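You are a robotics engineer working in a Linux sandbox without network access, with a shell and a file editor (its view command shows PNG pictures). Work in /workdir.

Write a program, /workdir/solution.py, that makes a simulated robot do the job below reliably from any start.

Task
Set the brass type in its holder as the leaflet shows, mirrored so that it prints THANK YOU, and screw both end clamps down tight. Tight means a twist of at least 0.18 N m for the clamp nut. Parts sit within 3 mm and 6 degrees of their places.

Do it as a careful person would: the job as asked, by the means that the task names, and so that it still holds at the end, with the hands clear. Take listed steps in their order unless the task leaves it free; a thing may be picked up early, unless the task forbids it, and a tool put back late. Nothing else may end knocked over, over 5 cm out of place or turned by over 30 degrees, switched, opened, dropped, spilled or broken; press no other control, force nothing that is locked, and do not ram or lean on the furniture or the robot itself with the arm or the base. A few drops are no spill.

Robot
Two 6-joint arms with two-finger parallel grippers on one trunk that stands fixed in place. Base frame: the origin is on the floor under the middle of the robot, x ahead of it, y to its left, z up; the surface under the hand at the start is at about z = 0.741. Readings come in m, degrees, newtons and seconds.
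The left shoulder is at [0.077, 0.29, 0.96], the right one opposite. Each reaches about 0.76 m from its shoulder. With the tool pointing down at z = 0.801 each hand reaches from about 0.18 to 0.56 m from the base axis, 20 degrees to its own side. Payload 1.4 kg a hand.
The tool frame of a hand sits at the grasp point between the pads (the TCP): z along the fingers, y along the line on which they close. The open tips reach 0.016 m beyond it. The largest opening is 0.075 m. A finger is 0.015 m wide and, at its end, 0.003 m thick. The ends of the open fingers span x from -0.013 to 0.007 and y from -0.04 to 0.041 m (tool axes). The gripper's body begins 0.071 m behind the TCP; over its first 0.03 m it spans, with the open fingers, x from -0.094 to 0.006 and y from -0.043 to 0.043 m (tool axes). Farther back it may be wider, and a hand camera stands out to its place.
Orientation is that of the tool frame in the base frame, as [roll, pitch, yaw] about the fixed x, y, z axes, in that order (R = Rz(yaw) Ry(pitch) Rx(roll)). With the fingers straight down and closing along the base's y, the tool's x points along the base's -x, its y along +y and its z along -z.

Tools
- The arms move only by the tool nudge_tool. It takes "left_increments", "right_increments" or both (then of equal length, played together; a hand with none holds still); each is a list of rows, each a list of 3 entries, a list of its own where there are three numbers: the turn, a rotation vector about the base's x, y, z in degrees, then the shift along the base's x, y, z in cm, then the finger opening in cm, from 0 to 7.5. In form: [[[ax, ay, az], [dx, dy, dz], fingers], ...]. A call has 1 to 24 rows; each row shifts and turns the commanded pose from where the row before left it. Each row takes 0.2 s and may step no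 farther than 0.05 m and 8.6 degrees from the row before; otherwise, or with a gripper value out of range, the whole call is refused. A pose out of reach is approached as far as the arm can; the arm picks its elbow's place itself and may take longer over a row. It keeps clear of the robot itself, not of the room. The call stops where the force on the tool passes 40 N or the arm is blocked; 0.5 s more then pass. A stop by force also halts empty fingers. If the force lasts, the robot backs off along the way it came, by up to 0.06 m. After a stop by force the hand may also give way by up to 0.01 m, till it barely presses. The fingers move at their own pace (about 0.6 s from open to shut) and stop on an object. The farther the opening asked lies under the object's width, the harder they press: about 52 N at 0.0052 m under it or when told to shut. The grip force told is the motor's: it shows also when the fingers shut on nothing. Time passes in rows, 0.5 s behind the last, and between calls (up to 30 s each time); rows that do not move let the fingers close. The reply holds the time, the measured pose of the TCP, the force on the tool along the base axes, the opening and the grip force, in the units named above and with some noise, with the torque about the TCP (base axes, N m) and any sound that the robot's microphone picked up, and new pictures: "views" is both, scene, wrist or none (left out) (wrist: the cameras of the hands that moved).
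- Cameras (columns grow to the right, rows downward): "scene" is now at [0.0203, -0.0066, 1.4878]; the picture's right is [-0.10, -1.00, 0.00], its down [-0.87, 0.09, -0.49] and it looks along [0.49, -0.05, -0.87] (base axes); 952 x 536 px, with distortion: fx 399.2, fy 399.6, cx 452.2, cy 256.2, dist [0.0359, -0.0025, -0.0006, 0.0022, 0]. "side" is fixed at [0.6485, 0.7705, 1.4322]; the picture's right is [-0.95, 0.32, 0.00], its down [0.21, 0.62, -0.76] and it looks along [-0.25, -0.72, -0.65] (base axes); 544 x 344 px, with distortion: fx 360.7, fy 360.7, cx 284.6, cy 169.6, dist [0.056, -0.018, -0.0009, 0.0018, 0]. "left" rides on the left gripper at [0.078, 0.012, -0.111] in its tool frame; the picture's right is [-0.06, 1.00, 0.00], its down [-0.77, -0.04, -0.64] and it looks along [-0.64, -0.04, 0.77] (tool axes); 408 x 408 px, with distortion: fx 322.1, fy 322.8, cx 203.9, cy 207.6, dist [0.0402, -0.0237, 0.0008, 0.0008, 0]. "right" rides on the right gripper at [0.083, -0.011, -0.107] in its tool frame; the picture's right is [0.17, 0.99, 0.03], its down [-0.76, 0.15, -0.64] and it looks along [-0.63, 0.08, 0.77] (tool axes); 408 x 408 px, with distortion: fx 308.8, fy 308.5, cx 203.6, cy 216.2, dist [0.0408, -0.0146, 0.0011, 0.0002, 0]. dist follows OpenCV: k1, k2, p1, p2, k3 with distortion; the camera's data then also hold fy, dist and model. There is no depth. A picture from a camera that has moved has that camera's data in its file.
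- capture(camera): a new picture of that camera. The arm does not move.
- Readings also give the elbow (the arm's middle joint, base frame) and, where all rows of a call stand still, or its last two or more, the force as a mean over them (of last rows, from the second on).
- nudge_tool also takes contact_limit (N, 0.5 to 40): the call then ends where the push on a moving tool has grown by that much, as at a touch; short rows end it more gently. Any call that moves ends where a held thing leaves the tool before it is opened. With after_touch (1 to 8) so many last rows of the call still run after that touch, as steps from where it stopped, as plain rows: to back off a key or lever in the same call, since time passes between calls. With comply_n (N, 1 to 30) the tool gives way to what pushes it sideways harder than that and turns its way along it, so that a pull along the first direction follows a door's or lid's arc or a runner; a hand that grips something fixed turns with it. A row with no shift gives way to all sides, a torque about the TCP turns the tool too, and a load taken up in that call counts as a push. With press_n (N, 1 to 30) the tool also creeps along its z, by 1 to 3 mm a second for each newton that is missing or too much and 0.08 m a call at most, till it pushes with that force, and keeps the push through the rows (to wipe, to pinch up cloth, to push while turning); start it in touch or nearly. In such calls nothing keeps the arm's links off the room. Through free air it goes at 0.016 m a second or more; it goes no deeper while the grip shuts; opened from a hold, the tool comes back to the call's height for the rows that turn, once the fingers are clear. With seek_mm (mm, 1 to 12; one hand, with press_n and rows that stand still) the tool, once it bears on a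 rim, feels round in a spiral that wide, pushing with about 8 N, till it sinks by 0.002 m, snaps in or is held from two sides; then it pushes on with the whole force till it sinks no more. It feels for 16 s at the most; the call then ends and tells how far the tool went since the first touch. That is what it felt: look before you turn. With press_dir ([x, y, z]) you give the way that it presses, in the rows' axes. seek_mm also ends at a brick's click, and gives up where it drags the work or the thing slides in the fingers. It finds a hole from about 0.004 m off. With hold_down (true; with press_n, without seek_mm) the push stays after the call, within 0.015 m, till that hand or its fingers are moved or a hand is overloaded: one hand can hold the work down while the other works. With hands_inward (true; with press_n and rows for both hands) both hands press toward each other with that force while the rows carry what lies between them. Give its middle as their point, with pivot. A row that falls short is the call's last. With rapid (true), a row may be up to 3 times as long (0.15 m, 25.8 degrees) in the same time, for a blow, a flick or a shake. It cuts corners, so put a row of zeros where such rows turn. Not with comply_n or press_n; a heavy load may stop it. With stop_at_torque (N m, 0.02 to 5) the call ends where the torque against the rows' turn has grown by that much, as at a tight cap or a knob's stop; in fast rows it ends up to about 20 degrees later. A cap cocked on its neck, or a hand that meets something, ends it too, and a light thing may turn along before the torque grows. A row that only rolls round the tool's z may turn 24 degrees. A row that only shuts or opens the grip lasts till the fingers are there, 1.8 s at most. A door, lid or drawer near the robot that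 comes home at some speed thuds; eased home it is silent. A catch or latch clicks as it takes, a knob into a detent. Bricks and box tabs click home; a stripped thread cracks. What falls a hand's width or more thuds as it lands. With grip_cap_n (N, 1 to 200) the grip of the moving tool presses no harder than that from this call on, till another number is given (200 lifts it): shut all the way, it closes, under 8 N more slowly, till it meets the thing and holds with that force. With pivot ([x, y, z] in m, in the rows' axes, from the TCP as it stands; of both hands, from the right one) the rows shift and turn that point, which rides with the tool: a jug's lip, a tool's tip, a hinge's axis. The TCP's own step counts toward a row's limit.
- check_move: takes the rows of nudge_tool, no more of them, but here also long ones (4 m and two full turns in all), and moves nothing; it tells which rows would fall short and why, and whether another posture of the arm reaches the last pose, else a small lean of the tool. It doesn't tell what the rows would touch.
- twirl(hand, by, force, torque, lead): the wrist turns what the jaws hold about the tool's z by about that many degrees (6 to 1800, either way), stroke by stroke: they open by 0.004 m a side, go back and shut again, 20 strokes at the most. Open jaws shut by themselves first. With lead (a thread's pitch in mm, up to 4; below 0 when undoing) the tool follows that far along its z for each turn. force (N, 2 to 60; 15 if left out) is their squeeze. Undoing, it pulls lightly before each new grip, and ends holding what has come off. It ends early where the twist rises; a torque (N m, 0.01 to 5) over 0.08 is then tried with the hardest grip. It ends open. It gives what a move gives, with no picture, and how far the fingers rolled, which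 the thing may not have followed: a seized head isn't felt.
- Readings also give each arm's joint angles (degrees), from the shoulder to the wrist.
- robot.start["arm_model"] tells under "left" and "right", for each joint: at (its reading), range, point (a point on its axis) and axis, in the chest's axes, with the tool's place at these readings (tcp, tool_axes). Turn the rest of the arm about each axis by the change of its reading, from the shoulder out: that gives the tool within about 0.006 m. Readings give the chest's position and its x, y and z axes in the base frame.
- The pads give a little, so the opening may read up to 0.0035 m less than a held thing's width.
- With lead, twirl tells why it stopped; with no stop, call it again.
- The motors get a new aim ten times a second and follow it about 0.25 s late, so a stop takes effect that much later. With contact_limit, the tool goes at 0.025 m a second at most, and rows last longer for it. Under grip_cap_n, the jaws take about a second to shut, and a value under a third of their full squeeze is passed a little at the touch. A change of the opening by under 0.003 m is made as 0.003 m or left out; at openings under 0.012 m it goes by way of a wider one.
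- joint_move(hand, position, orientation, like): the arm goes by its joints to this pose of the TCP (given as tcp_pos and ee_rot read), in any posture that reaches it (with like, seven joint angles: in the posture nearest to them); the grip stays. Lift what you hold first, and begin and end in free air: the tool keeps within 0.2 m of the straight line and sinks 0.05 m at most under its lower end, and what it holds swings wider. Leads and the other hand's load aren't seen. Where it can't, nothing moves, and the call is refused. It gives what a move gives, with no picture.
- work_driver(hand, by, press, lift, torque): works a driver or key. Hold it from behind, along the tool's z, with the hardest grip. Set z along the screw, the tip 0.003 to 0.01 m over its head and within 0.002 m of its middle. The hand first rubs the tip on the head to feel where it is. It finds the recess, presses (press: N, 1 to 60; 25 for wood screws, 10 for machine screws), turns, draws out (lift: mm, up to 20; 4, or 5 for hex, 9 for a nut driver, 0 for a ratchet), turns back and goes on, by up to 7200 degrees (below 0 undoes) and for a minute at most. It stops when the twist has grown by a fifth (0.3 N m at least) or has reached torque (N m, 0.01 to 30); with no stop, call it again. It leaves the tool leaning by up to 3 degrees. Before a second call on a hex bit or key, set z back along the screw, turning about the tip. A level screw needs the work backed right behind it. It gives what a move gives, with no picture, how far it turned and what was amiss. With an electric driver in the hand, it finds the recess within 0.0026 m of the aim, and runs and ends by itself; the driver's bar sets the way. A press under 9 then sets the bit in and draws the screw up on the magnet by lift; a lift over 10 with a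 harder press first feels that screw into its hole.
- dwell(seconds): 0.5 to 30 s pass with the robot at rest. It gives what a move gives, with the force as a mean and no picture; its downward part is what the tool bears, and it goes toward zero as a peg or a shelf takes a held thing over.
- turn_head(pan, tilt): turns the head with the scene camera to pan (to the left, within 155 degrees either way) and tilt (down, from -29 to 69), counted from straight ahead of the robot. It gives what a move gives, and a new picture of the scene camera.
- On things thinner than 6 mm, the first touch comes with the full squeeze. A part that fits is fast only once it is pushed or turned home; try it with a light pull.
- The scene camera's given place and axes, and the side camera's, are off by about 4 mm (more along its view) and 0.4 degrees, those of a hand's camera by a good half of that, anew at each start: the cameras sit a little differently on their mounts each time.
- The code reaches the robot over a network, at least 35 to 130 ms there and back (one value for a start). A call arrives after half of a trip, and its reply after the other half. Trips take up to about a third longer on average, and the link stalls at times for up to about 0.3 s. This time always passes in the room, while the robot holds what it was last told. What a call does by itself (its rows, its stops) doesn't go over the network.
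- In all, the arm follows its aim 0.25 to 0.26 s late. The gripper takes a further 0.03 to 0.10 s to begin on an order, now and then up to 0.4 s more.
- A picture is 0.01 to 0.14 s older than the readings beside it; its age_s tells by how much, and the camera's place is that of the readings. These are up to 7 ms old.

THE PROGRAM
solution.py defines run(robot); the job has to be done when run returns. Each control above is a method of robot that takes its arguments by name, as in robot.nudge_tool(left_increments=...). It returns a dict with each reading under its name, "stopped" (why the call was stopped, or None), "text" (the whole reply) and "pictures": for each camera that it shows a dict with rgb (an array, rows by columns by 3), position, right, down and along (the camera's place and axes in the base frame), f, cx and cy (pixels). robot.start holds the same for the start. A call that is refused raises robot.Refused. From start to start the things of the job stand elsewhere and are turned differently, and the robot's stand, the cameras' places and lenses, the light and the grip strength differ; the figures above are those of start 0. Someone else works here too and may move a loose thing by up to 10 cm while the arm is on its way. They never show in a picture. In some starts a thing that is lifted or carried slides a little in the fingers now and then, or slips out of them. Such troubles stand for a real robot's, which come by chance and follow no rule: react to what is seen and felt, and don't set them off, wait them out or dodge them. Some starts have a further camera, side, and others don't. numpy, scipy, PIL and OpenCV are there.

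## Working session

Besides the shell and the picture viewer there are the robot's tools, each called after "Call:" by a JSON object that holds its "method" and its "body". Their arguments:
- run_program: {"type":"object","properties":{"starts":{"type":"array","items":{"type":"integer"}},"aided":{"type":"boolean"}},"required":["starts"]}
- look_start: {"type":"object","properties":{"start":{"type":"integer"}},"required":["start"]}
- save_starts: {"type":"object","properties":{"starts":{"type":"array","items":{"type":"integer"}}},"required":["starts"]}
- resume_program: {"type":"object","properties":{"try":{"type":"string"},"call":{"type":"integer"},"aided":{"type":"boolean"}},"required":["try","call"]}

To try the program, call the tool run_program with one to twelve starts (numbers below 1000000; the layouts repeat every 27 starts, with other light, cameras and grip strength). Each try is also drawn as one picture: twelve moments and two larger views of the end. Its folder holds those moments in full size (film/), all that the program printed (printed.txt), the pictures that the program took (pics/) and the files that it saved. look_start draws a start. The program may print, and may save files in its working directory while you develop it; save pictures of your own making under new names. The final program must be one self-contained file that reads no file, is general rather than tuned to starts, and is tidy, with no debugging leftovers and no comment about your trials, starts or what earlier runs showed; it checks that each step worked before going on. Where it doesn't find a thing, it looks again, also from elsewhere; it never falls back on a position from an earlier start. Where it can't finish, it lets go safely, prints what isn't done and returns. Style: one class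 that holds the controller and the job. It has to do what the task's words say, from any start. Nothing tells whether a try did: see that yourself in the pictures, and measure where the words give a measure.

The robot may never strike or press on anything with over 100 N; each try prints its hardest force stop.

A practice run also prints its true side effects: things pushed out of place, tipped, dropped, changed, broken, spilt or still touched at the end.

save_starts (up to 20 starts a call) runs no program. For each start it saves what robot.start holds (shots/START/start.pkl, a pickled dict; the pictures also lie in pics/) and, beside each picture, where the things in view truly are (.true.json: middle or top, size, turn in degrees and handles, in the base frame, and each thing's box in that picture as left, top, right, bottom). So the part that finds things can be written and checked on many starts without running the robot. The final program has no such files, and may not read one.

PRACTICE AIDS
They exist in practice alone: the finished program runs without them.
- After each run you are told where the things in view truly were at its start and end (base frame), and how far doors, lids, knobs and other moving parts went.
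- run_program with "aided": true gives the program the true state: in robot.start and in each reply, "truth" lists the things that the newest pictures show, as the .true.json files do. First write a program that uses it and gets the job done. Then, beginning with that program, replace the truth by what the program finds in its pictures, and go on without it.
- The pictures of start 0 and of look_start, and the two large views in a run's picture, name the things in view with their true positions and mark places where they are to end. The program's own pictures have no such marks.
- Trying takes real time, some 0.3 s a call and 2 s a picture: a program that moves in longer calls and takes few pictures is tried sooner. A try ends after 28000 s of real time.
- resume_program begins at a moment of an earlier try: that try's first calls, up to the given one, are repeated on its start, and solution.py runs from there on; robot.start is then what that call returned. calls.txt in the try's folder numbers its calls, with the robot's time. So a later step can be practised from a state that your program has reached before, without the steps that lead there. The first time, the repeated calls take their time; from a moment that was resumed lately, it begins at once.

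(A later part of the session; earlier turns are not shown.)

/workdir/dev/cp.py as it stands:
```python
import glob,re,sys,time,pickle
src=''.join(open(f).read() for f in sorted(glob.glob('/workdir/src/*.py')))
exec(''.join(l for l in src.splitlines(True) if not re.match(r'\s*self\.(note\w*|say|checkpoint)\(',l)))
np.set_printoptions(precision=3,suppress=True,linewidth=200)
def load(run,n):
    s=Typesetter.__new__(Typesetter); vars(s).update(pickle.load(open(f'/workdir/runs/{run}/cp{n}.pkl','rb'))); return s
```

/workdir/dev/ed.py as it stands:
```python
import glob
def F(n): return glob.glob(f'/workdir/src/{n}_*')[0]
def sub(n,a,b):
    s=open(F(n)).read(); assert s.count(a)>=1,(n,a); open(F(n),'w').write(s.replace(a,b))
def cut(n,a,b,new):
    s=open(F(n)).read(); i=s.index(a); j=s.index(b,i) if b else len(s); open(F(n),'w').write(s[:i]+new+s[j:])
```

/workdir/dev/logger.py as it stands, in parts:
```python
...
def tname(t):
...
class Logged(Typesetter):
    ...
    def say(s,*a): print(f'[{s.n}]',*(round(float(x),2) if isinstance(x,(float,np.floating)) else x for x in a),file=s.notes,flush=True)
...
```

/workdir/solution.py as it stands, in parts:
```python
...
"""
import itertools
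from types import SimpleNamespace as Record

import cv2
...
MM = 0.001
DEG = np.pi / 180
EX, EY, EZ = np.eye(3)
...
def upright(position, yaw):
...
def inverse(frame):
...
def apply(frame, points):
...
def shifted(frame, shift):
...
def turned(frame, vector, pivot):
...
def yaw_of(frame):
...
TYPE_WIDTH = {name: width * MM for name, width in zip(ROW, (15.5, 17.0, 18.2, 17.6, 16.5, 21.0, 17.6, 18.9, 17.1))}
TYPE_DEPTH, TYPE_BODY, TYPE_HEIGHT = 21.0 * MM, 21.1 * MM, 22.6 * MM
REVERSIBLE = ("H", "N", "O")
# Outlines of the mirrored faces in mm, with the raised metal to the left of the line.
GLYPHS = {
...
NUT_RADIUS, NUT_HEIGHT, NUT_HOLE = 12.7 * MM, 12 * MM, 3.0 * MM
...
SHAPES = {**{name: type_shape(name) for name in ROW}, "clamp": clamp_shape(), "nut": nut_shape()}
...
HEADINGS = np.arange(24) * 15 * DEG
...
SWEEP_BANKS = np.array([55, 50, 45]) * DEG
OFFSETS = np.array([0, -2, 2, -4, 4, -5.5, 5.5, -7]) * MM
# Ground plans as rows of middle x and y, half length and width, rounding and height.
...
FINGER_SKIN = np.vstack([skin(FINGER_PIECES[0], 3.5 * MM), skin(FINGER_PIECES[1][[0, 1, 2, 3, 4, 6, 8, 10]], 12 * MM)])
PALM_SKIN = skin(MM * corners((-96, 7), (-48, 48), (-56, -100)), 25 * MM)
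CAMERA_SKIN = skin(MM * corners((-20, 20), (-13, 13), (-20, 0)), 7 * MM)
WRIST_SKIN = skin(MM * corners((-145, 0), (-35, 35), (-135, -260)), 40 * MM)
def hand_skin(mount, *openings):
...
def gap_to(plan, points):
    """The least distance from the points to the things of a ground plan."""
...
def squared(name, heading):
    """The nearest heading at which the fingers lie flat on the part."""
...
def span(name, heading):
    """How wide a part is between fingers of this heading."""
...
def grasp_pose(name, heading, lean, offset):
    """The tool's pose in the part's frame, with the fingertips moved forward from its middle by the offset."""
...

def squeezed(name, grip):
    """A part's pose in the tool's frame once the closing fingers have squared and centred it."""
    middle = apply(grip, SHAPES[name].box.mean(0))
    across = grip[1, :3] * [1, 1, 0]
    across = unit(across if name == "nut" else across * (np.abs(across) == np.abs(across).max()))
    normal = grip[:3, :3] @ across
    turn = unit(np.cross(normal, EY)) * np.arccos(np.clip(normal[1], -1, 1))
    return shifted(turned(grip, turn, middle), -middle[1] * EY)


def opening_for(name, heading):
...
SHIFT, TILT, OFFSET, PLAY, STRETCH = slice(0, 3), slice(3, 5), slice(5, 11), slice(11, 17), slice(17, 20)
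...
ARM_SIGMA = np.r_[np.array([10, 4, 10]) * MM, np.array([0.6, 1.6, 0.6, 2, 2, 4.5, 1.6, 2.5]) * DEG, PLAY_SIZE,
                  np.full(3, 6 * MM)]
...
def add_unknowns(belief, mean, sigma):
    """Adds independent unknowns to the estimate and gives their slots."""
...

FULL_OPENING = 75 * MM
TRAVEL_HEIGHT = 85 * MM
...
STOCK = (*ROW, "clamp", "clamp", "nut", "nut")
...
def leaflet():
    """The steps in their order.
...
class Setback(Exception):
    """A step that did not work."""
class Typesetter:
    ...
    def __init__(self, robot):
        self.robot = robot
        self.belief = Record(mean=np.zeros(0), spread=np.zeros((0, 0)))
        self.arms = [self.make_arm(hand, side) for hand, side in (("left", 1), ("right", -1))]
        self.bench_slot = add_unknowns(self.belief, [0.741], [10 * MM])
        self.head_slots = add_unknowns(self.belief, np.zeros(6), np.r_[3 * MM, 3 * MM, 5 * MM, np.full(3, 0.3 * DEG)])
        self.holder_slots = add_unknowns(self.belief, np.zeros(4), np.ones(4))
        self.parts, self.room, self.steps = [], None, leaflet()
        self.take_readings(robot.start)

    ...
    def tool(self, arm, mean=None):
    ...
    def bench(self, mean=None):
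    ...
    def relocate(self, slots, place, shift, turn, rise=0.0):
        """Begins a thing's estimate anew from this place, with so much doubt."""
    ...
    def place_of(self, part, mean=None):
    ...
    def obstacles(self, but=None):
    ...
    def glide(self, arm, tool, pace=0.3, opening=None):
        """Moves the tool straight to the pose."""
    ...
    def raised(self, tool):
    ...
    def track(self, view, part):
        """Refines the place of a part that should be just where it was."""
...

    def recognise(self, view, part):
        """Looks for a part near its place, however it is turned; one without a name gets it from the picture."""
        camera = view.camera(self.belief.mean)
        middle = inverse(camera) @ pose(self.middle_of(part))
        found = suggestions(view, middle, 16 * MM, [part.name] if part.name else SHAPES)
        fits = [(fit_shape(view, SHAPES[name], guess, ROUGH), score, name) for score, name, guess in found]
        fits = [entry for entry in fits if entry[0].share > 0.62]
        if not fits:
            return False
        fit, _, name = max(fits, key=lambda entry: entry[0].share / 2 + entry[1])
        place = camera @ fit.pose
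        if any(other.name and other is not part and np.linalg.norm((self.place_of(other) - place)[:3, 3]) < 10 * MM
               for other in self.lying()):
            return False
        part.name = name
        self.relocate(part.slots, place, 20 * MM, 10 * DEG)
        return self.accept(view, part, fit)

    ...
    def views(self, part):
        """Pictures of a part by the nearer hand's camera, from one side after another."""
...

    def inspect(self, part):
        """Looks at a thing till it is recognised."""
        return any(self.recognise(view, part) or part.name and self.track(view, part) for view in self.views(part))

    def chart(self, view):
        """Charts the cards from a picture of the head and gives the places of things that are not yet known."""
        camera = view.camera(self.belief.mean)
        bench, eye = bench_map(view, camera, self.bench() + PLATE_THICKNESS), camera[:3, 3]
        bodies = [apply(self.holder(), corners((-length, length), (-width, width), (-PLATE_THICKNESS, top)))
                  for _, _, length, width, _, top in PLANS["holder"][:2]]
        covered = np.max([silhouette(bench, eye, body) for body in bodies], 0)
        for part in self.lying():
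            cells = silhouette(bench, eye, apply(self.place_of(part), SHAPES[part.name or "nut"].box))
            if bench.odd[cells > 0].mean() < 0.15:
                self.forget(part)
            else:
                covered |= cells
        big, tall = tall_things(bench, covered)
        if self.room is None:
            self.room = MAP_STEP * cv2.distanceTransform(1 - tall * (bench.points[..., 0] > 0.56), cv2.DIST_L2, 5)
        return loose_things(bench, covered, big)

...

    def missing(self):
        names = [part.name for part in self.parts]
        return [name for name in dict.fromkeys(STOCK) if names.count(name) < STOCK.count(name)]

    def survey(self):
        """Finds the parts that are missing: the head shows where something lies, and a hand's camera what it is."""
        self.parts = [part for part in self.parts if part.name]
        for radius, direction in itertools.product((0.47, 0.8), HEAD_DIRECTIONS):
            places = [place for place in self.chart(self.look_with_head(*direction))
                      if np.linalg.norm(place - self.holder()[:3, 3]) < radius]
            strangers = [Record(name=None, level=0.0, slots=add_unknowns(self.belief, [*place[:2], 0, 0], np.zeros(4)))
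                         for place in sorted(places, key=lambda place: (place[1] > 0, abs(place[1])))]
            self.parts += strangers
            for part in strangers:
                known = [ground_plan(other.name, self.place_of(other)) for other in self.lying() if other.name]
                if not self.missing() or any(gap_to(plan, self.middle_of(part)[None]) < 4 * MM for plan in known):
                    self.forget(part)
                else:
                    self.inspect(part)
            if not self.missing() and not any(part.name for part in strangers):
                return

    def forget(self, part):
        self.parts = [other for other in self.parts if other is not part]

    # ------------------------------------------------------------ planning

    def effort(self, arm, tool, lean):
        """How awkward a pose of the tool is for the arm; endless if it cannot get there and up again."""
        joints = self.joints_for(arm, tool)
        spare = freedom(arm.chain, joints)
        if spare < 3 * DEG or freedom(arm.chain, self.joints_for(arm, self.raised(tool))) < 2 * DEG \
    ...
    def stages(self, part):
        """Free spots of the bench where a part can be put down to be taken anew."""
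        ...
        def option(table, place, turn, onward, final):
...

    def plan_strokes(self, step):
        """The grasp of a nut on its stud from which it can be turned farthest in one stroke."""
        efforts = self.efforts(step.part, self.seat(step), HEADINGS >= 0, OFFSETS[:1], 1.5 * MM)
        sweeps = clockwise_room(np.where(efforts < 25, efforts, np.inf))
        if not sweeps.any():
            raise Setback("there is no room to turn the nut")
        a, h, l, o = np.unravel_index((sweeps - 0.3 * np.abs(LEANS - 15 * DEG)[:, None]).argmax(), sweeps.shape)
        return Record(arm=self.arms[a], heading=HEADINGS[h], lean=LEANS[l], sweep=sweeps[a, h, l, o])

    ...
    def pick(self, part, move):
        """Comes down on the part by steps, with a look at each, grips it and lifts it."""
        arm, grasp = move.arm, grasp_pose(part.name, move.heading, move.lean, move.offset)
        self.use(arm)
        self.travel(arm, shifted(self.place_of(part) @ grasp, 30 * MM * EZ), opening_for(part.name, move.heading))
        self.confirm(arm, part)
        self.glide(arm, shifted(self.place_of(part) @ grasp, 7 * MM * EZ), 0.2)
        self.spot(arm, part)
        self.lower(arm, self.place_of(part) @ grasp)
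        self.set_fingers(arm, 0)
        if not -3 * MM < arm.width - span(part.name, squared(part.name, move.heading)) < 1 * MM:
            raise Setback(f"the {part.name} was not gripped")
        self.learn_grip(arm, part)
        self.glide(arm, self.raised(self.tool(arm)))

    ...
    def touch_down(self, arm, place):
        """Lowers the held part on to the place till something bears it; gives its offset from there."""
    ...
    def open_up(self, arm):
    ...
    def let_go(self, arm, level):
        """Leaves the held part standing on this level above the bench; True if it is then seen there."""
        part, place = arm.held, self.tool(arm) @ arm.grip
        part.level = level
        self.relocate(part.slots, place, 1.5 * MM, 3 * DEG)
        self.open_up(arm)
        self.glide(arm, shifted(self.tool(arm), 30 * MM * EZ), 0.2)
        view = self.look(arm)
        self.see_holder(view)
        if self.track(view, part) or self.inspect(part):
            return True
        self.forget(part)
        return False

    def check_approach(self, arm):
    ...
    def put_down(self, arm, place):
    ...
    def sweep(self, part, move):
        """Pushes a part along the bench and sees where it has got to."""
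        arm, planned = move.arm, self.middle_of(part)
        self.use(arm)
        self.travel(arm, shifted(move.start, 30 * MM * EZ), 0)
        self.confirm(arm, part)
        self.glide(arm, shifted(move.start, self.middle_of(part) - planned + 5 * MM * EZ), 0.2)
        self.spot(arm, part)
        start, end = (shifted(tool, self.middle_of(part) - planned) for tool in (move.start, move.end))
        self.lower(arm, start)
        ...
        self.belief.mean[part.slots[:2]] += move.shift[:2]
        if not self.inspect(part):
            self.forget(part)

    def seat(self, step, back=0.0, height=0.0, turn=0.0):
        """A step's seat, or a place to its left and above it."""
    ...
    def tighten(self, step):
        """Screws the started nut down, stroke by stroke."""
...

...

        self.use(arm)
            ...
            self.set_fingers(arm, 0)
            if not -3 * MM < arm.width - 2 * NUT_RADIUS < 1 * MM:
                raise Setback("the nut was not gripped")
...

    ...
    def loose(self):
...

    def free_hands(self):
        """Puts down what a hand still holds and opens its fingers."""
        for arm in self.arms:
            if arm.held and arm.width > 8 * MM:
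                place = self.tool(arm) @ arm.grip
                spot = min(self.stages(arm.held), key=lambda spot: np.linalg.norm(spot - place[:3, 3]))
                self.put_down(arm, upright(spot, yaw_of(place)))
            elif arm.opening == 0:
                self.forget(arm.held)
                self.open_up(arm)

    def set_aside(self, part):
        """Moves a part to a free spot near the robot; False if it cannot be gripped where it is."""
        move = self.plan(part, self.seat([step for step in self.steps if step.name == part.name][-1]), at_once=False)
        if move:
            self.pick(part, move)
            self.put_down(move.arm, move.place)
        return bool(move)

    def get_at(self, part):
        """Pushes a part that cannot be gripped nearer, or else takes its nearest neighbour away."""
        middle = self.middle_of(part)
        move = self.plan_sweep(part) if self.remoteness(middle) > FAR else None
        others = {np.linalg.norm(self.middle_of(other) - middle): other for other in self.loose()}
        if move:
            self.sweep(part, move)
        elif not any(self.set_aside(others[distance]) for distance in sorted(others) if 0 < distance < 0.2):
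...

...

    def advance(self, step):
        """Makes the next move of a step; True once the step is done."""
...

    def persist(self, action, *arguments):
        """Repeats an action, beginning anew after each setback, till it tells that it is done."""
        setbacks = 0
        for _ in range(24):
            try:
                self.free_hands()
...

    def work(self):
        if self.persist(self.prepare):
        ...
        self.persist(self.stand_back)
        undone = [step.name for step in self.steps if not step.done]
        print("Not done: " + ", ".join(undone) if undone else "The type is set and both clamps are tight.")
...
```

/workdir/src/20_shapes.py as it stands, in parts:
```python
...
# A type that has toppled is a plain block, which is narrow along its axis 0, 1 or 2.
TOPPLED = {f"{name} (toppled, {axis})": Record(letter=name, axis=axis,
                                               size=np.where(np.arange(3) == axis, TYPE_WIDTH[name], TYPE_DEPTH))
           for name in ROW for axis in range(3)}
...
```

View /tmp/m.png

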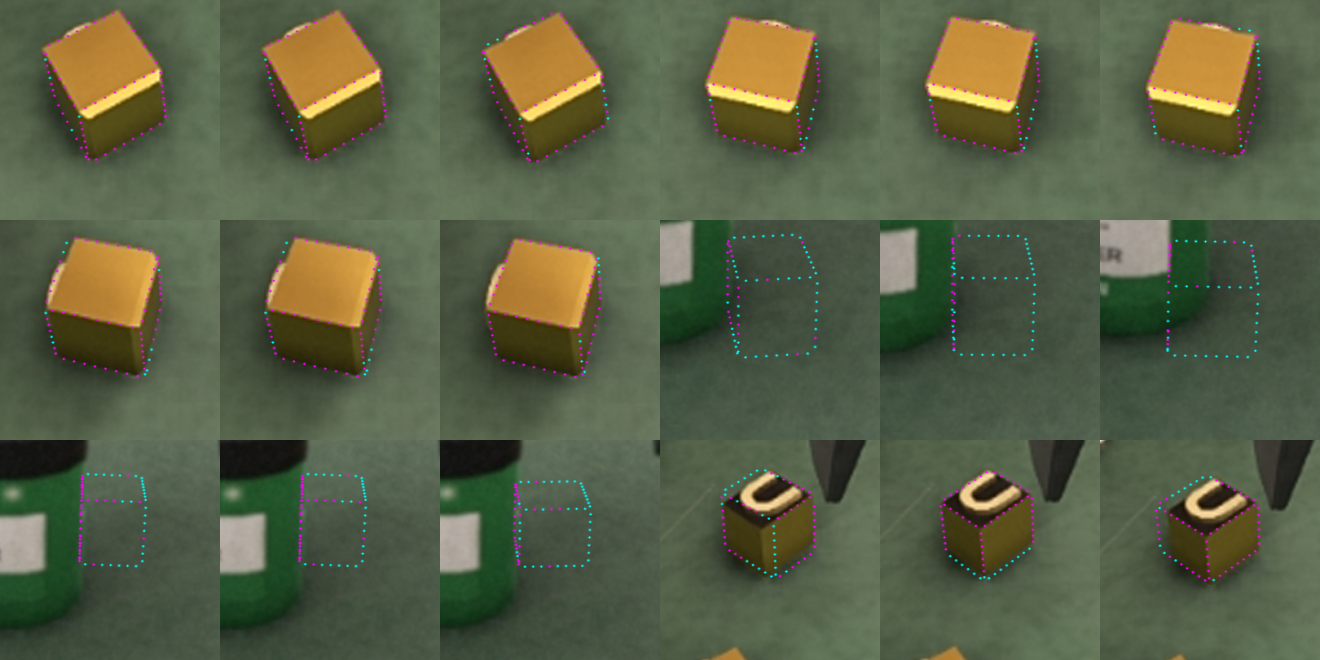

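```bash
cd /workdir/dev; python3 - <<'E'
from ed import *
sub(25,'''def squeezed(''','''def tipping(name, angle):
    """A toppled type's pose in its own frame once it is tipped by this angle over its edge on the +x side."""
    return turned(np.eye(4), angle * EY, TOPPLED[name].size[0] / 2 * EX)


def squeezed(''')
sub(25,"OFFSETS = np.array(","""# A toppled type is taken with this lean and tipped by this angle; it settles the rest of the way by itself.
ROLL_LEAN, ROLL_ANGLE = 47 * DEG, 78 * DEG
OFFSETS = np.array(""")
cut(20,"TOPPLED = {","# Outlines of the mirrored",'''TOPPLED = {f"{name} (toppled, {axis})": Record(letter=name, rolled=f"{name} (toppled, {(axis - 1) % 3})",
                                               size=np.where(np.arange(3) == axis, TYPE_WIDTH[name], TYPE_DEPTH))
           for name in ROW for axis in range(3)}
''')
sub(64,'''    def recognise(self, view, part):
        """Looks for a part near its place, however it is turned; one without a name gets it from the picture."""''','''    def recognise(self, view, part, names):
        """Looks for a part near its place, however it is turned, and gives it the name that fits it best."""''')
sub(64,"16 * MM, [part.name] if part.name else SHAPES)","16 * MM, names)")
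cut(64,"    def inspect(","    def chart(",'''    def inspect(self, part):
        """Looks for a part that may have moved a little; one that is not found is forgotten."""
        found = any(self.recognise(view, part, [part.name]) or self.track(view, part) for view in self.views(part))
        if not found:
            self.forget(part)
        return found

    def identify(self, part):
        """Finds out what a thing is; a brass block that shows no letter from any side is a toppled type."""
        for view in self.views(part):
            if self.recognise(view, part, set(STOCK)):
                return
            if not (part.name and self.track(view, part)):
                letters = [TOPPLED[part.name].letter] if part.name else self.missing()
                self.recognise(view, part, [name for name, lie in TOPPLED.items() if lie.letter in letters])

''')
sub(64,"                    self.inspect(part)\n","                    self.identify(part)\n")
cut(64,"    def missing(","    def survey(",'''    def missing(self):
        """The names of the parts that are not known to be there, unless toppled types account for them all."""
        names = [part.name for part in self.parts]
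        absent = [name for name in dict.fromkeys(STOCK) if names.count(name) < STOCK.count(name)]
        return absent if len(absent) > sum(name in TOPPLED for name in names) else []

''')
sub(66,'''    def plan_strokes(''','''    def plan_roll(self, part):
        """A grasp and a place, its own if possible, with room to tip a toppled type over."""
        offset = TOPPLED[part.name].size[0] / 2 - 12.5 * MM
        grasp, plan, options = grasp_pose(part.name, 0, ROLL_LEAN, offset), self.obstacles(part), []
        places = [self.place_of(part)] + [upright(spot, yaw) for spot in self.stages(part) for yaw in HEADINGS]
        for arm, place in itertools.product(self.arms, places):
            tools, here = (place @ grasp, place @ tipping(part.name, ROLL_ANGLE) @ grasp), place is places[0]
            hand = hand_skin(arm.mount, opening_for(part.name, 0))
            room = min(gap_to(plan, apply(tool, hand)) for tool in tools)
            effort = sum(self.effort(arm, tool, 0) for tool in tools) + 3 * (not here) + 10 * MM / max(room, MM)
            if room > 3 * MM and effort < np.inf:
                options.append(Record(effort=effort, arm=arm, heading=0, lean=ROLL_LEAN, offset=offset, place=place,
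                                      final=here))
        if not options:
            raise Setback(f"there is no room to roll the {part.name}")
        return min(options, key=lambda option: option.effort)

    def plan_strokes(''')
sub(68,'''        if not -3 * MM < arm.width - span(part.name, squared(part.name, move.heading)) < 1 * MM:
''','''        misfit = arm.width + PAD_GIVE - span(part.name, squared(part.name, move.heading))
        if abs(misfit) > (8 * MM if part.name in TOPPLED else 2 * MM):
''')
sub(68,"            if not -3 * MM < arm.width - 2 * NUT_RADIUS < 1 * MM:","            if abs(arm.width + PAD_GIVE - 2 * NUT_RADIUS) > 2 * MM:")
sub(50,"FULL_OPENING = 75 * MM","FULL_OPENING, PAD_GIVE = 75 * MM, 1 * MM")
sub(68,'''        if self.track(view, part) or self.inspect(part):
            return True
        self.forget(part)
        return False
''','''        return self.track(view, part) or self.inspect(part)
''')
sub(68,'''        if not self.inspect(part):
            self.forget(part)

''','''        self.inspect(part)

    def roll(self, part, move):
        """Tips a toppled type on to its next face; a zigzag of such rolls brings up all its faces in turn."""
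        arm, lie, self.zigzag = move.arm, TOPPLED[part.name], -self.zigzag
        rolled = tipping(part.name, -90 * DEG) @ upright((lie.size[0] + lie.size[2]) / 2 * EX, self.zigzag)
        self.pick(part, move)
        place = self.place_of(part) @ tipping(part.name, ROLL_ANGLE) @ rolled
        part.name, arm.grip, arm.look = lie.rolled, arm.grip @ rolled, arm.look @ rolled
        self.put_down(arm, place)
        self.identify(part)

''')
sub(60,"self.parts, self.room, self.steps = [], None, leaflet()","self.parts, self.room, self.steps, self.zigzag = [], None, leaflet(), 90 * DEG")
cut(68,"    def free_hands(","    def get_at(",'''    def free_hands(self):
        """Puts down what a hand still holds and opens its fingers."""
        for arm in self.arms:
            if arm.held and arm.width > 8 * MM:
                place, spots = self.tool(arm) @ arm.grip, self.stages(arm.held)
                if not spots:
                    raise Setback(f"there is no free spot for the {arm.held.name}")
                spot = min(spots, key=lambda spot: np.linalg.norm(spot - place[:3, 3]))
                self.put_down(arm, upright(spot, yaw_of(place)))
            elif arm.opening == 0:
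                self.forget(arm.held)
                self.open_up(arm)

    def shift(self, part, move):
        """Makes a planned move to another spot of the bench; False if there is none."""
        if move:
            self.pick(part, move)
            self.put_down(move.arm, move.place)
        return bool(move)

    def set_aside(self, part):
        """Moves a part to a free spot near the robot; False if it cannot be gripped where it is."""
        seats = {step.name: self.seat(step) for step in self.steps}
        return self.shift(part, self.plan(part, seats[part.name.split()[0]], at_once=False))

''')
cut(68,"    def advance(","    def persist(",'''    def stand_up(self, part):
        """Makes the next move that brings a toppled type nearer to standing on its foot."""
        move = self.plan_roll(part)
        if move.final:
            self.roll(part, move)
        elif not self.shift(part, self.plan(part, move.place)):
            self.get_at(part)

    def fetch(self, step, parts):
        """Takes the handiest of the parts to the step's seat, or a move nearer to that."""
        moves = [(part, self.plan(part, self.seat(step))) for part in parts]
        part, move = min(moves, key=lambda pair: pair[1].effort if pair[1] else np.inf)
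        if move and move.final:
            self.pick(part, move)
            (self.start_nut if step.name == "nut" else self.insert)(step, move)
        elif not self.shift(part, move):
            self.get_at(part)

    def candidates(self, step):
        """The loose parts that suit a step, or else the toppled types."""
        return ([part for part in self.loose() if part.name == step.name]
                or [part for part in self.loose() if part.name in TOPPLED])

    def advance(self, step):
        """Makes the next move of a step; True once the step is done."""
        if step.part is None:
            if not self.candidates(step):
                self.survey()
            parts = self.candidates(step)
            if not parts:
                raise Setback(f"the {step.name} was not found")
            if parts[0].name in TOPPLED:
                self.stand_up(parts[0])
            else:
                self.fetch(step, parts)
        if step.part and step.name == "nut":
            self.tighten(step)
        return step.part is not None

''')
sub(68,"for _ in range(24):\n            self.checkpoint","for _ in range(32):\n            self.checkpoint")
cut(68,"    def work(","        undone =",'''    def abandon(self):
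        """With no way left to tidy up, sets down what is held right below the hand and lifts the hands clear."""
        for arm in self.arms:
            with suppress(Setback, self.robot.Refused):
                if arm.held:
                    place = self.tool(arm) @ arm.grip
                    self.touch_down(arm, shifted(place, (self.bench() - place[2, 3]) * EZ))
                    self.open_up(arm)
                self.glide(arm, self.raised(self.tool(arm)))

    def work(self):
        if self.persist(self.prepare):
            self.persist(self.gather)
            for step in self.steps:
                step.done = step.done or self.persist(self.advance, step)
                if not step.done:
                    break
            else:
                self.persist(self.proofread)
        if not self.persist(self.stand_back):
            self.abandon()
''')
sub(10,"import itertools\n","import itertools\nfrom contextlib import suppress\n")
E
cat > x_roll.py <<'E'
class G(Logged):
    def work(s):
        s.persist(s.prepare); s.persist(s.gather)
        k=int(abs(s.robot.start['left_tcp_pos'][0])*1e4)%9; name=ROW[k]; step=[t for t in s.steps if t.name==name][0]
        part=[p for p in s.parts if p.name==name][0]; part.name=f'{name} (toppled, 0)'
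        def topple():
            s.stand_up(part); return part.name!=f'{name} (toppled, 0)'
        print(name,s.persist(topple),part.name,s.n); s.forget(part)
        def right():
            if not s.candidates(step): s.survey()
            p=s.candidates(step)
            if not p: raise Setback('not found')
            if p[0].name==name: return True
            s.stand_up(p[0]); s.say('TRUE',p[0].name,s.place_of(p[0])[:2,3]*1e3,yaw_of(s.place_of(p[0]))/DEG,[(t['centre'],t['yaw'],t['tilt']) for t in s.truth if tname(t)==name])
        print(s.persist(right)); s.persist(s.stand_back)
JOB=G
E
python3 build.py dev/x_roll.py 2>/dev/null || (cd ..; python3 dev/build.py dev/x_roll.py); cd ..; python3 dev/build.py dev/x_roll.py; python3 -m pyflakes solution.py 2>&1 | head; cd dev; cat > t_tmp.py <<'E'
from cp import *
s=load('037_start53',892)
for a in s.arms: a.slots=np.r_[a.slots,add_unknowns(s.belief,np.zeros(3),ARM_SIGMA[STRETCH])]
p=[p for p in s.parts if p.name=='O'][0]; p.name='O (toppled, 0)'
for yaw in range(0,360,45):
    s.relocate(p.slots,upright((.541,.084,0),yaw*DEG),.001,.01); t=time.time(); m=s.plan_roll(p); print(yaw,m.arm.hand,m.final,m.place[:3,3],yaw_of(m.place)/DEG,m.effort,time.time()-t)
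t=time.time(); print(s.plan(p,m.place).effort,time.time()-t)
for n in ('T (toppled, 0)','T (toppled, 2)','O (toppled, 1)'):
  g=grasp_pose(n,0,ROLL_LEAN,TOPPLED[n].size[0]/2-12.5*MM)
  for T in (g,tipping(n,ROLL_ANGLE)@g): print(n,[round(apply(T,k)[:,2].min()*1e3,1) for k in (FINGER_SKIN,PALM_SKIN,apply(inverse(s.arms[0].mount),CAMERA_SKIN),apply(inverse(s.arms[1].mount),CAMERA_SKIN),WRIST_SKIN)])
E
python3 t_tmp.py
```

```text
python3.13: No module named pyflakes
0 right False [ 0.38  -0.2    0.734] -30.00000000000003 5.282556741778391 0.27883362770080566
45 right False [ 0.38  -0.2    0.734] -30.00000000000003 5.282556741778391 0.2967865467071533
90 right False [ 0.38  -0.2    0.734] -30.00000000000003 5.282556741778391 0.29914093017578125
135 right False [ 0.38  -0.2    0.734] -30.00000000000003 5.282556741778391 0.2912101745605469
180 right False [ 0.38  -0.2    0.734] -30.00000000000003 5.282556741778391 0.294234037399292
225 right False [ 0.38  -0.2    0.734] -30.00000000000003 5.282556741778391 0.2938263416290283
270 right False [ 0.38  -0.2    0.734] -30.00000000000003 5.282556741778391 0.29041457176208496
315 right False [ 0.38  -0.2    0.734] -30.00000000000003 5.282556741778391 0.2883014678955078
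3.202184263754015 2.10400128364563
T (toppled, 0) [np.float64(2.8), np.float64(51.2), np.float64(16.3), np.float64(23.0), np.float64(110.2)]
T (toppled, 0) [np.float64(6.1), np.float64(22.0), np.float64(162.9), np.float64(157.1), np.float64(64.5)]
T (toppled, 2) [np.float64(2.8), np.float64(51.2), np.float64(16.3), np.float64(23.0), np.float64(110.2)]
T (toppled, 2) [np.float64(6.1), np.float64(22.0), np.float64(162.9), np.float64(157.1), np.float64(64.5)]
O (toppled, 1) [np.float64(2.8), np.float64(51.2), np.float64(16.3), np.float64(23.0), np.float64(110.2)]
O (toppled, 1) [np.float64(6.1), np.float64(22.0), np.float64(162.9), np.float64(157.1), np.float64(64.5)]
```

Call:
{"method": "run_program", "body": {"starts": [47,53,42,49,50,33], "aided": true}}

```text
start 47: the program ran to its end; ended at 539 s after 349 calls; force stops 0; side effects: none; picture: runs/038_start47/film.png
truly, at the start (base frame, m): letter t type middle [0.453, -0.308, 0.742], turned -101.0 degrees; letter h type middle [0.446, 0.489, 0.742], turned 116.0 degrees; letter a type middle [0.442, -0.098, 0.742], turned -42.0 degrees; letter n type middle [0.334, -0.048, 0.742], turned 179.0 degrees; letter k type middle [0.448, 0.268, 0.742], turned -8.0 degrees; heart type middle [0.492, 0.226, 0.742], turned 162.0 degrees; letter y type middle [0.522, 0.32, 0.742], turned 108.0 degrees; letter o type middle [0.236, 0.11, 0.742], turned -54.0 degrees; letter u type middle [0.346, -0.203, 0.742], turned -39.0 degrees; end clamp middle [0.357, 0.148, 0.736], turned -138.0 degrees; end clamp middle [0.547, 0.098, 0.736], turned -117.0 degrees; clamp nut middle [0.494, -0.18, 0.737], turned -166.0 degrees; clamp nut middle [0.558, 0.002, 0.737], turned 138.0 degrees; leaflet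 middle [0.664, 0.36, 0.863], turned -84.0 degrees
truly, at the end (base frame, m): letter t type middle [0.453, -0.308, 0.742], turned -101.0 degrees; letter h type middle [0.446, 0.489, 0.742], turned 116.0 degrees; letter a type middle [0.409, -0.202, 0.742], turned 60.0 degrees; letter n type middle [0.334, -0.048, 0.742], turned 179.0 degrees; letter k type middle [0.448, 0.268, 0.742], turned -8.0 degrees; heart type middle [0.513, 0.156, 0.742], turned 156.0 degrees; letter y type middle [0.522, 0.32, 0.742], turned 108.0 degrees; letter o type middle [0.236, 0.11, 0.742], turned -54.0 degrees; letter u type middle [0.346, -0.203, 0.742], turned -39.0 degrees; end clamp middle [0.357, 0.148, 0.736], turned -138.0 degrees; end clamp middle [0.547, 0.098, 0.736], turned -117.0 degrees; clamp nut middle [0.494, -0.18, 0.737], turned -166.0 degrees; clamp nut middle [0.558, 0.002, 0.737], turned 138.0 degrees; leaflet middle [0.664, 0.36, 0.863], turned -84.0 degrees
A True A (toppled, 2) 118
True
calls 349 pics 93 t 539 real 469 cpu 30

start 53: the program ran to its end; ended at 426 s after 273 calls; force stops 0; side effects: none; picture: runs/038_start53/film.png
truly, at the start (base frame, m): letter t type middle [0.611, -0.201, 0.743], turned 106.0 degrees; letter h type middle [0.538, 0.051, 0.743], turned -54.0 degrees; letter a type middle [0.409, -0.451, 0.743], turned 117.0 degrees; letter n type middle [0.527, -0.011, 0.743], turned 146.0 degrees; letter k type middle [0.58, -0.386, 0.743], turned 112.0 degrees; heart type middle [0.482, 0.204, 0.743], turned -160.0 degrees; letter y type middle [0.587, -0.115, 0.743], turned 5.0 degrees; letter o type middle [0.535, 0.129, 0.743], turned -131.0 degrees; letter u type middle [0.588, 0.036,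 0.743], turned -172.0 degrees; end clamp middle [0.324, -0.305, 0.737], turned -44.0 degrees; end clamp middle [0.539, -0.317, 0.737], turned 10.0 degrees; clamp nut middle [0.366, 0.145, 0.737], turned 89.0 degrees; clamp nut middle [0.529, -0.275, 0.737], turned -91.0 degrees; proof card middle [0.748, -0.183, 0.838], turned -83.0 degrees
truly, at the end (base frame, m): letter t type middle [0.398, -0.22, 0.743], turned 30.0 degrees; letter h type middle [0.538, 0.051, 0.743], turned -54.0 degrees; letter a type middle [0.409, -0.451, 0.743], turned 117.0 degrees; letter n type middle [0.527, -0.011, 0.743], turned 146.0 degrees; letter k type middle [0.58, -0.386, 0.743], turned 112.0 degrees; heart type middle [0.482, 0.204, 0.743], turned -160.0 degrees; letter y type middle [0.587, -0.115, 0.743], turned 5.0 degrees; letter o type middle [0.535, 0.129, 0.743], turned -131.0 degrees; letter u type middle [0.588, 0.036, 0.743], turned -172.0 degrees; end clamp middle [0.324, -0.305, 0.737], turned -44.0 degrees; end clamp middle [0.539, -0.317, 0.737], turned 10.0 degrees; clamp nut middle [0.366, 0.145, 0.737], turned 89.0 degrees; clamp nut middle [0.529, -0.275, 0.737], turned -91.0 degrees
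T True T (toppled, 2) 142
True
calls 273 pics 75 t 426 real 373 cpu 24

start 42: the program ran to its end; ended at 536 s after 350 calls; force stops 0; side effects: none; picture: runs/038_start42/film.png
truly, at the start (base frame, m): letter t type middle [0.504, 0.357, 0.752], turned 118.0 degrees; letter h type middle [0.531, -0.263, 0.752], turned -51.0 degrees; letter a type middle [0.569, 0.316, 0.752], turned -42.0 degrees; letter n type middle [0.604, 0.073, 0.752], turned 148.0 degrees; letter k type middle [0.496, 0.056, 0.752], turned -59.0 degrees; heart type middle [0.567, 0.043, 0.752], turned -53.0 degrees; letter y type middle [0.515, 0.137, 0.752], turned -135.0 degrees; letter o type middle [0.452, -0.166, 0.752], turned 132.0 degrees; letter u type middle [0.377, -0.046, 0.752], turned 16.0 degrees; end clamp middle [0.36, 0.097, 0.746], turned -135.0 degrees; end clamp middle [0.492, 0.257, 0.746], turned 67.0 degrees; clamp nut middle [0.513, -0.033, 0.746], turned 70.0 degrees; clamp nut middle [0.324, -0.183, 0.746], turned -83.0 degrees; leaflet middle [0.752, 0.278, 0.873], turned -89.0 degrees
truly, at the end (base frame, m): letter t type middle [0.504, 0.357, 0.752], turned 118.0 degrees; letter h type middle [0.531, -0.263, 0.752], turned -51.0 degrees; letter a type middle [0.569, 0.316, 0.752], turned -42.0 degrees; letter n type middle [0.366, 0.21, 0.752], turned 54.0 degrees; letter k type middle [0.496, 0.056, 0.752], turned -59.0 degrees; heart type middle [0.567, 0.043, 0.752], turned -53.0 degrees; letter y type middle [0.515, 0.137, 0.752], turned -135.0 degrees; letter o type middle [0.452, -0.166, 0.752], turned 132.0 degrees; letter u type middle [0.377, -0.046, 0.752], turned 16.0 degrees; end clamp middle [0.36,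 0.097, 0.746], turned -135.0 degrees; end clamp middle [0.492, 0.257, 0.746], turned 67.0 degrees; clamp nut middle [0.513, -0.033, 0.746], turned 70.0 degrees; clamp nut middle [0.324, -0.183, 0.746], turned -83.0 degrees
N True N (toppled, 2) 115
True
calls 350 pics 92 t 536 real 455 cpu 27

start 49: the program ran to its end; ended at 534 s after 341 calls; force stops 0; side effects: none; picture: runs/038_start49/film.png
truly, at the start (base frame, m): letter t type middle [0.64, 0.274, 0.756], turned -136.0 degrees; letter h type middle [0.399, 0.116, 0.756], turned 108.0 degrees; letter a type middle [0.354, 0.075, 0.756], turned -39.0 degrees; letter n type middle [0.561, 0.214, 0.756], turned -141.0 degrees; letter k type middle [0.362, 0.241, 0.756], turned -130.0 degrees; heart type middle [0.456, -0.197, 0.756], turned 138.0 degrees; letter y type middle [0.317, -0.015, 0.756], turned 149.0 degrees; letter o type middle [0.383, -0.032, 0.756], turned 31.0 degrees; letter u type middle [0.405, 0.055, 0.756], turned -50.0 degrees; end clamp middle [0.322, -0.252, 0.75], turned -153.0 degrees; end clamp middle [0.488, -0.325, 0.75], turned 151.0 degrees; clamp nut middle [0.558, 0.001, 0.75], turned -68.0 degrees; clamp nut middle [0.356, 0.372, 0.75], turned 143.0 degrees; proof card middle [0.68, -0.252, 0.851], turned -98.0 degrees
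truly, at the end (base frame, m): letter t type middle [0.64, 0.274, 0.756], turned -136.0 degrees; letter h type middle [0.399, 0.116, 0.756], turned 108.0 degrees; letter a type middle [0.354, 0.075, 0.756], turned -39.0 degrees; letter n type middle [0.561, 0.214, 0.756], turned -141.0 degrees; letter k type middle [0.388, 0.212, 0.756], turned 58.0 degrees; heart type middle [0.456, -0.197, 0.756], turned 138.0 degrees; letter y type middle [0.317, -0.015, 0.756], turned 149.0 degrees; letter o type middle [0.383, -0.032, 0.756], turned 31.0 degrees; letter u type middle [0.405, 0.055, 0.756], turned -50.0 degrees; end clamp middle [0.322, -0.252, 0.75], turned -153.0 degrees; end clamp middle [0.488, -0.325, 0.75], turned 151.0 degrees; clamp nut middle [0.558, 0.001, 0.75], turned -68.0 degrees; clamp nut middle [0.356, 0.372, 0.75], turned 143.0 degrees
K True K (toppled, 2) 114
True
calls 341 pics 91 t 533 real 456 cpu 25

start 50: the program ran to its end; ended at 760 s after 478 calls; force stops 0; side effects: none; picture: runs/038_start50/film.png
truly, at the start (base frame, m): letter t type middle [0.375, 0.173, 0.742], turned 96.0 degrees; letter h type middle [0.548, -0.246, 0.742], turned -71.0 degrees; letter a type middle [0.577, 0.301, 0.742], turned -83.0 degrees; letter n type middle [0.551, 0.078, 0.742], turned 105.0 degrees; letter k type middle [0.371, 0.1, 0.742], turned 180.0 degrees; heart type middle [0.58, -0.174, 0.742], turned 165.0 degrees; letter y type middle [0.62, 0.081, 0.742], turned -7.0 degrees; letter o type middle [0.641, -0.249, 0.742], turned -142.0 degrees; letter u type middle [0.614, 0.165, 0.742], turned -112.0 degrees; end clamp middle [0.619, -0.324, 0.736], turned -119.0 degrees; end clamp middle [0.454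, 0.33, 0.736], turned -12.0 degrees; clamp nut middle [0.39, 0.006, 0.736], turned 145.0 degrees; clamp nut middle [0.375, -0.18, 0.736], turned -27.0 degrees
truly, at the end (base frame, m): letter t type middle [0.375, 0.173, 0.742], turned 96.0 degrees; letter h type middle [0.548, -0.246, 0.742], turned -71.0 degrees; letter a type middle [0.577, 0.301, 0.742], turned -83.0 degrees; letter n type middle [0.311, 0.019, 0.742], turned -150.0 degrees; letter k type middle [0.371, 0.1, 0.742], turned 180.0 degrees; heart type middle [0.58, -0.174, 0.742], turned 165.0 degrees; letter y type middle [0.62, 0.081, 0.742], turned -7.0 degrees; letter o type middle [0.641, -0.249, 0.742], turned -142.0 degrees; letter u type middle [0.614, 0.165, 0.742], turned -112.0 degrees; end clamp middle [0.619, -0.324, 0.736], turned -119.0 degrees; end clamp middle [0.454, 0.33, 0.736], turned -12.0 degrees; clamp nut middle [0.39, 0.006, 0.736], turned 145.0 degrees; clamp nut middle [0.375, -0.18, 0.736], turned -27.0 degrees
N True N (toppled, 2) 123
True
calls 478 pics 116 t 760 real 626 cpu 38

start 33: the program ran to its end; ended at 317 s after 167 calls; force stops 0; side effects: none; picture: runs/038_start33/film.png
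truly, at the start (base frame, m): letter t type middle [0.542, 0.374, 0.746], turned 69.0 degrees; letter h type middle [0.646, 0.335, 0.746], turned -29.0 degrees; letter a type middle [0.423, 0.123, 0.746], turned 171.0 degrees; letter n type middle [0.369, -0.02, 0.746], turned 24.0 degrees; letter k type middle [0.374, 0.403, 0.746], turned -89.0 degrees; heart type middle [0.637, 0.124, 0.746], turned 59.0 degrees; letter y type middle [0.583, 0.106, 0.746], turned 169.0 degrees; letter o type middle [0.559, 0.34, 0.746], turned -67.0 degrees; letter u type middle [0.383, 0.109, 0.746], turned -92.0 degrees; end clamp middle [0.37, -0.128, 0.74], turned 14.0 degrees; end clamp middle [0.419, 0.339, 0.74], turned 61.0 degrees; clamp nut middle [0.501, -0.135, 0.74], turned 47.0 degrees; clamp nut middle [0.697, -0.096, 0.74], turned 103.0 degrees
truly, at the end (base frame, m): letter t type middle [0.542, 0.374, 0.746], turned 69.0 degrees; letter h type middle [0.646, 0.335, 0.746], turned -29.0 degrees; letter a type middle [0.423, 0.123, 0.746], turned 171.0 degrees; letter n type middle [0.369, -0.02, 0.746], turned 24.0 degrees; letter k type middle [0.374, 0.403, 0.746], turned -89.0 degrees; heart type middle [0.68, 0.061, 0.746], turned 63.0 degrees; letter y type middle [0.583, 0.106, 0.746], turned 169.0 degrees; letter o type middle [0.559, 0.34, 0.746], turned -67.0 degrees; letter u type middle [0.383, 0.109, 0.746], turned -92.0 degrees; end clamp middle [0.37, -0.128, 0.74], turned 14.0 degrees; end clamp middle [0.419, 0.339, 0.74], turned 61.0 degrees; clamp nut middle [0.501, -0.135, 0.74], turned 47.0 degrees; clamp nut middle [0.686, -0.054, 0.74], turned -87.0 degrees
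Setback: stopped in row 9 (right hand): the held thing left the tool; the commanded pose is now the measured one
Setback: the heart (toppled, 0) is not where it was
Setback: the heart (toppled, 0) is not where it was
Setback: the heart (toppled, 0) is not where it was
Setback: the heart (toppled, 0) is not where it was
Setback: the heart (toppled, 0) is not where it was
Setback: the heart (toppled, 0) is not where it was
Setback: the heart (toppled, 0) is not where it was
Setback: the heart (toppled, 0) is not where it was
Setback: the heart (toppled, 0) is not where it was
Setback: the heart (toppled, 0) is not where it was
heart False heart (toppled, 0) 138
True
calls 167 pics 69 t 317 real 276 cpu 44
```

```bash
cd /workdir; for r in 47 53 50 33; do echo == $r; grep "TRUE\|MOVE\|SETBACK\|SWEEP\|toppled.*recog\|recognise.*toppled\|GATED\|SLID" runs/038_start$r/notes.txt | cut -c1-170 | head -36; done; grep "recognise \[23" runs/038_start47/notes.txt
```

```text
== 47
[58] MOVE A (toppled, 0) right 15.0 15.0 -7.0 True 3.18
[85] MOVE A (toppled, 0) right 0.0 47.0 -3.4 True 2.89
[101]    SLID [ 0.1  0.6 -0.1 -2.2  0.2 -0. ] [ 0.1  1.8  0.4  0.9  0.  -0.3]
[123]    recognise [ 428. -180.] [('A (toppled, 1)', 0.95, 0.82), ('A (toppled, 0)', 0.95, 0.82), ('A (toppled, 2)', 0.97, 0.78)]
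[123]     fit recognise A (toppled, 2) 0.78 69 [0. 0. 0. 0. 0. 0.]
[130] MOVE A (toppled, 2) right 0.0 47.0 -2.0 True 3.28
[162] TRUE A (toppled, 1) [ 435.1 -159.5] 166.32 [([0.434, -0.158, 0.742], -104.0, 180)]
[162] MOVE A (toppled, 1) right 270.0 15.0 0.0 False 3.34
[188] TRUE A (toppled, 1) [320.9  18.1] 45.26 [([0.318, 0.021, 0.742], 135.0, 180)]
[188] MOVE A (toppled, 1) left 0.0 47.0 -2.0 True 5.57
[223] TRUE A (toppled, 0) [332.8  31.7] -45.49 [([0.329, 0.033, 0.741], 135.0, 90)]
[223] MOVE A (toppled, 0) right 0.0 15.0 0.0 True 0.14
[253] TRUE A (toppled, 0) [ 398.7 -220.2] 59.97 [([0.399, -0.221, 0.741], -120.0, 90)]
[253] MOVE A (toppled, 0) right 0.0 47.0 -3.4 True 2.62
[289] TRUE A (toppled, 2) [ 409.1 -203.1] 150.03 [([0.409, -0.202, 0.74], 148.0, 90)]
[289] MOVE A (toppled, 2) right 345.0 5.0 0.0 True 3.29
[306]    SLID [ 0.7 -0.1 -1.4 -0.  -2.4  0.1] [ 1.6  0.1 -3.3  0.1 -0.3 -0.4]
[316] TRUE A (toppled, 2) [ 398.3 -221.2] 60.41 [([0.397, -0.221, 0.74], 59.0, 90)]
[316] MOVE A (toppled, 2) right 0.0 47.0 -2.0 True 2.62
[334]    SLID [-0.3 -0.5  0.9 -0.2 -0.4 -0.3] [-0.5 -2.7  0.2 -6.3 -0.6 -0.8]
[347] TRUE A [ 410.3 -203.2] 59.43 [([0.409, -0.202, 0.742], 60.0, 0)]
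== 53
[53] MOVE T (toppled, 0) right 270.0 22.0 0.0 False 3.51
[79] MOVE T (toppled, 0) right 0.0 15.0 0.0 True 0.14
[109] MOVE T (toppled, 0) right 0.0 47.0 -4.75 True 2.37
[125]    SLID [-0.   0.4 -1.2 -1.6 -0.   0. ] [ 0.1  1.5 -1.1  1.9  0.2  0.5]
[147]    recognise [ 390. -216.] [('T (toppled, 1)', 0.91, 0.78), ('T (toppled, 0)', 0.91, 0.78), ('T (toppled, 2)', 0.95, 0.92)]
[147]     fit recognise T (toppled, 2) 0.92 66 [0. 0. 0. 0. 0. 0.]
[154] MOVE T (toppled, 2) right 0.0 15.0 0.0 True 0.14
[179] TRUE T (toppled, 2) [ 379.4 -200. ] -59.78 [([0.384, -0.202, 0.739], -155.0, 90)]
[179] MOVE T (toppled, 2) right 0.0 47.0 -2.0 True 2.39
[213] TRUE T (toppled, 1) [ 387.9 -214.7] 29.68 [([0.394, -0.217, 0.742], 120.0, 90)]
[213] MOVE T (toppled, 1) right 0.0 15.0 0.0 True 0.14
[239] TRUE T (toppled, 1) [ 380.5 -201.2] -60.2 [([0.386, -0.203, 0.742], 31.0, 90)]
[239] MOVE T (toppled, 1) right 0.0 47.0 -2.0 True 2.4
[271] TRUE T [ 391.7 -216.9] 29.94 [([0.398, -0.22, 0.743], 30.0, 0)]
== 50
[57] MOVE N (toppled, 0) left 180.0 22.0 0.0 True 0.94
[73]    SLID [0.  0.  0.  0.1 5.7 0. ] [ 4.5 -0.   1.8  0.1 -0.4  0.1]
[83] MOVE N (toppled, 0) right 0.0 47.0 -3.7 True 2.54
[140]    recognise [310.  18.] [('N (toppled, 0)', 0.92, 0.94), ('N (toppled, 2)', 0.92, 0.92), ('N (toppled, 1)', 0.92, 0.94)]
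[140]     fit recognise N (toppled, 1) 0.94 55 [0. 0. 0. 0. 0. 0.]
[147] MOVE N (toppled, 1) left 180.0 15.0 0.0 True 0.14
[174] TRUE N (toppled, 1) [319.    0.1] 120.0 [([0.321, 0.0, 0.739], -150.0, 90)]
[174] MOVE N (toppled, 1) right 0.0 47.0 -2.0 True 2.47
[216] TRUE N (toppled, 0) [309.7  19.7] -150.25 [([0.31, 0.024, 0.741], -61.0, 90)]
[216] MOVE N (toppled, 0) left 180.0 15.0 0.0 True 0.14
[242] TRUE N (toppled, 0) [320.1  -0.2] 120.97 [([0.322, 0.003, 0.741], -150.0, 90)]
[242] MOVE N (toppled, 0) right 0.0 47.0 -3.7 True 2.54
[282] TRUE N (toppled, 2) [313.6  20.1] 33.1 [([0.309, 0.018, 0.763], -150.0, 167)]
[282] MOVE N (toppled, 2) left 180.0 15.0 0.0 True 0.14
[307] TRUE N (toppled, 2) [317.3   1.3] 119.82 [([0.318, 0.007, 0.765], -59.0, 180)]
[307] MOVE N (toppled, 2) right 0.0 47.0 -2.0 True 2.5
[347] TRUE N (toppled, 1) [309.9  16.4] -151.29 [([0.311, 0.019, 0.739], 119.0, 90)]
[347] MOVE N (toppled, 1) left 180.0 15.0 0.0 True 0.14
[374] TRUE N (toppled, 1) [321.2  -1.9] 119.9 [([0.324, -0.002, 0.739], 30.0, 90)]
[374] MOVE N (toppled, 1) right 0.0 47.0 -2.0 True 2.51
[415] TRUE N (toppled, 0) [313.8  16.2] 31.69 [([0.314, 0.02, 0.741], 121.0, 90)]
[415] MOVE N (toppled, 0) left 180.0 15.0 0.0 True 0.14
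[441] TRUE N (toppled, 0) [318.   -1.4] 120.45 [([0.32, 0.001, 0.741], -150.0, 90)]
[441] MOVE N (toppled, 0) right 0.0 47.0 -3.7 True 2.49
[476] TRUE N [310.6  16.4] 30.97 [([0.311, 0.019, 0.742], -150.0, 0)]
== 33
[53] MOVE nut right 15.0 47.0 0.0 False 8.0
[69] SETBACK stopped in row 9 (right hand): the held thing left the tool; the commanded pose is now the measured one
[98] MOVE heart (toppled, 0) left 270.0 36.0 0.0 False 4.91
[102] SETBACK the heart (toppled, 0) is not where it was
[102] MOVE heart (toppled, 0) left 270.0 36.0 0.0 False 4.91
[106] SETBACK the heart (toppled, 0) is not where it was
[106] MOVE heart (toppled, 0) left 270.0 36.0 0.0 False 4.91
[110] SETBACK the heart (toppled, 0) is not where it was
[110] MOVE heart (toppled, 0) left 270.0 36.0 0.0 False 4.91
[114] SETBACK the heart (toppled, 0) is not where it was
[114] MOVE heart (toppled, 0) left 270.0 36.0 0.0 False 4.91
[118] SETBACK the heart (toppled, 0) is not where it was
[118] MOVE heart (toppled, 0) left 270.0 36.0 0.0 False 4.91
[122] SETBACK the heart (toppled, 0) is not where it was
[122] MOVE heart (toppled, 0) left 270.0 36.0 0.0 False 4.91
[126] SETBACK the heart (toppled, 0) is not where it was
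[126] MOVE heart (toppled, 0) left 270.0 36.0 0.0 False 4.91
[130] SETBACK the heart (toppled, 0) is not where it was
[130] MOVE heart (toppled, 0) left 270.0 36.0 0.0 False 4.91
[134] SETBACK the heart (toppled, 0) is not where it was
[134] MOVE heart (toppled, 0) left 270.0 36.0 0.0 False 4.91
[138] SETBACK the heart (toppled, 0) is not where it was
[40]    recognise [238. 110.] [('O', 1.02, 0.88), ('O', 1.02, 0.85)]
```

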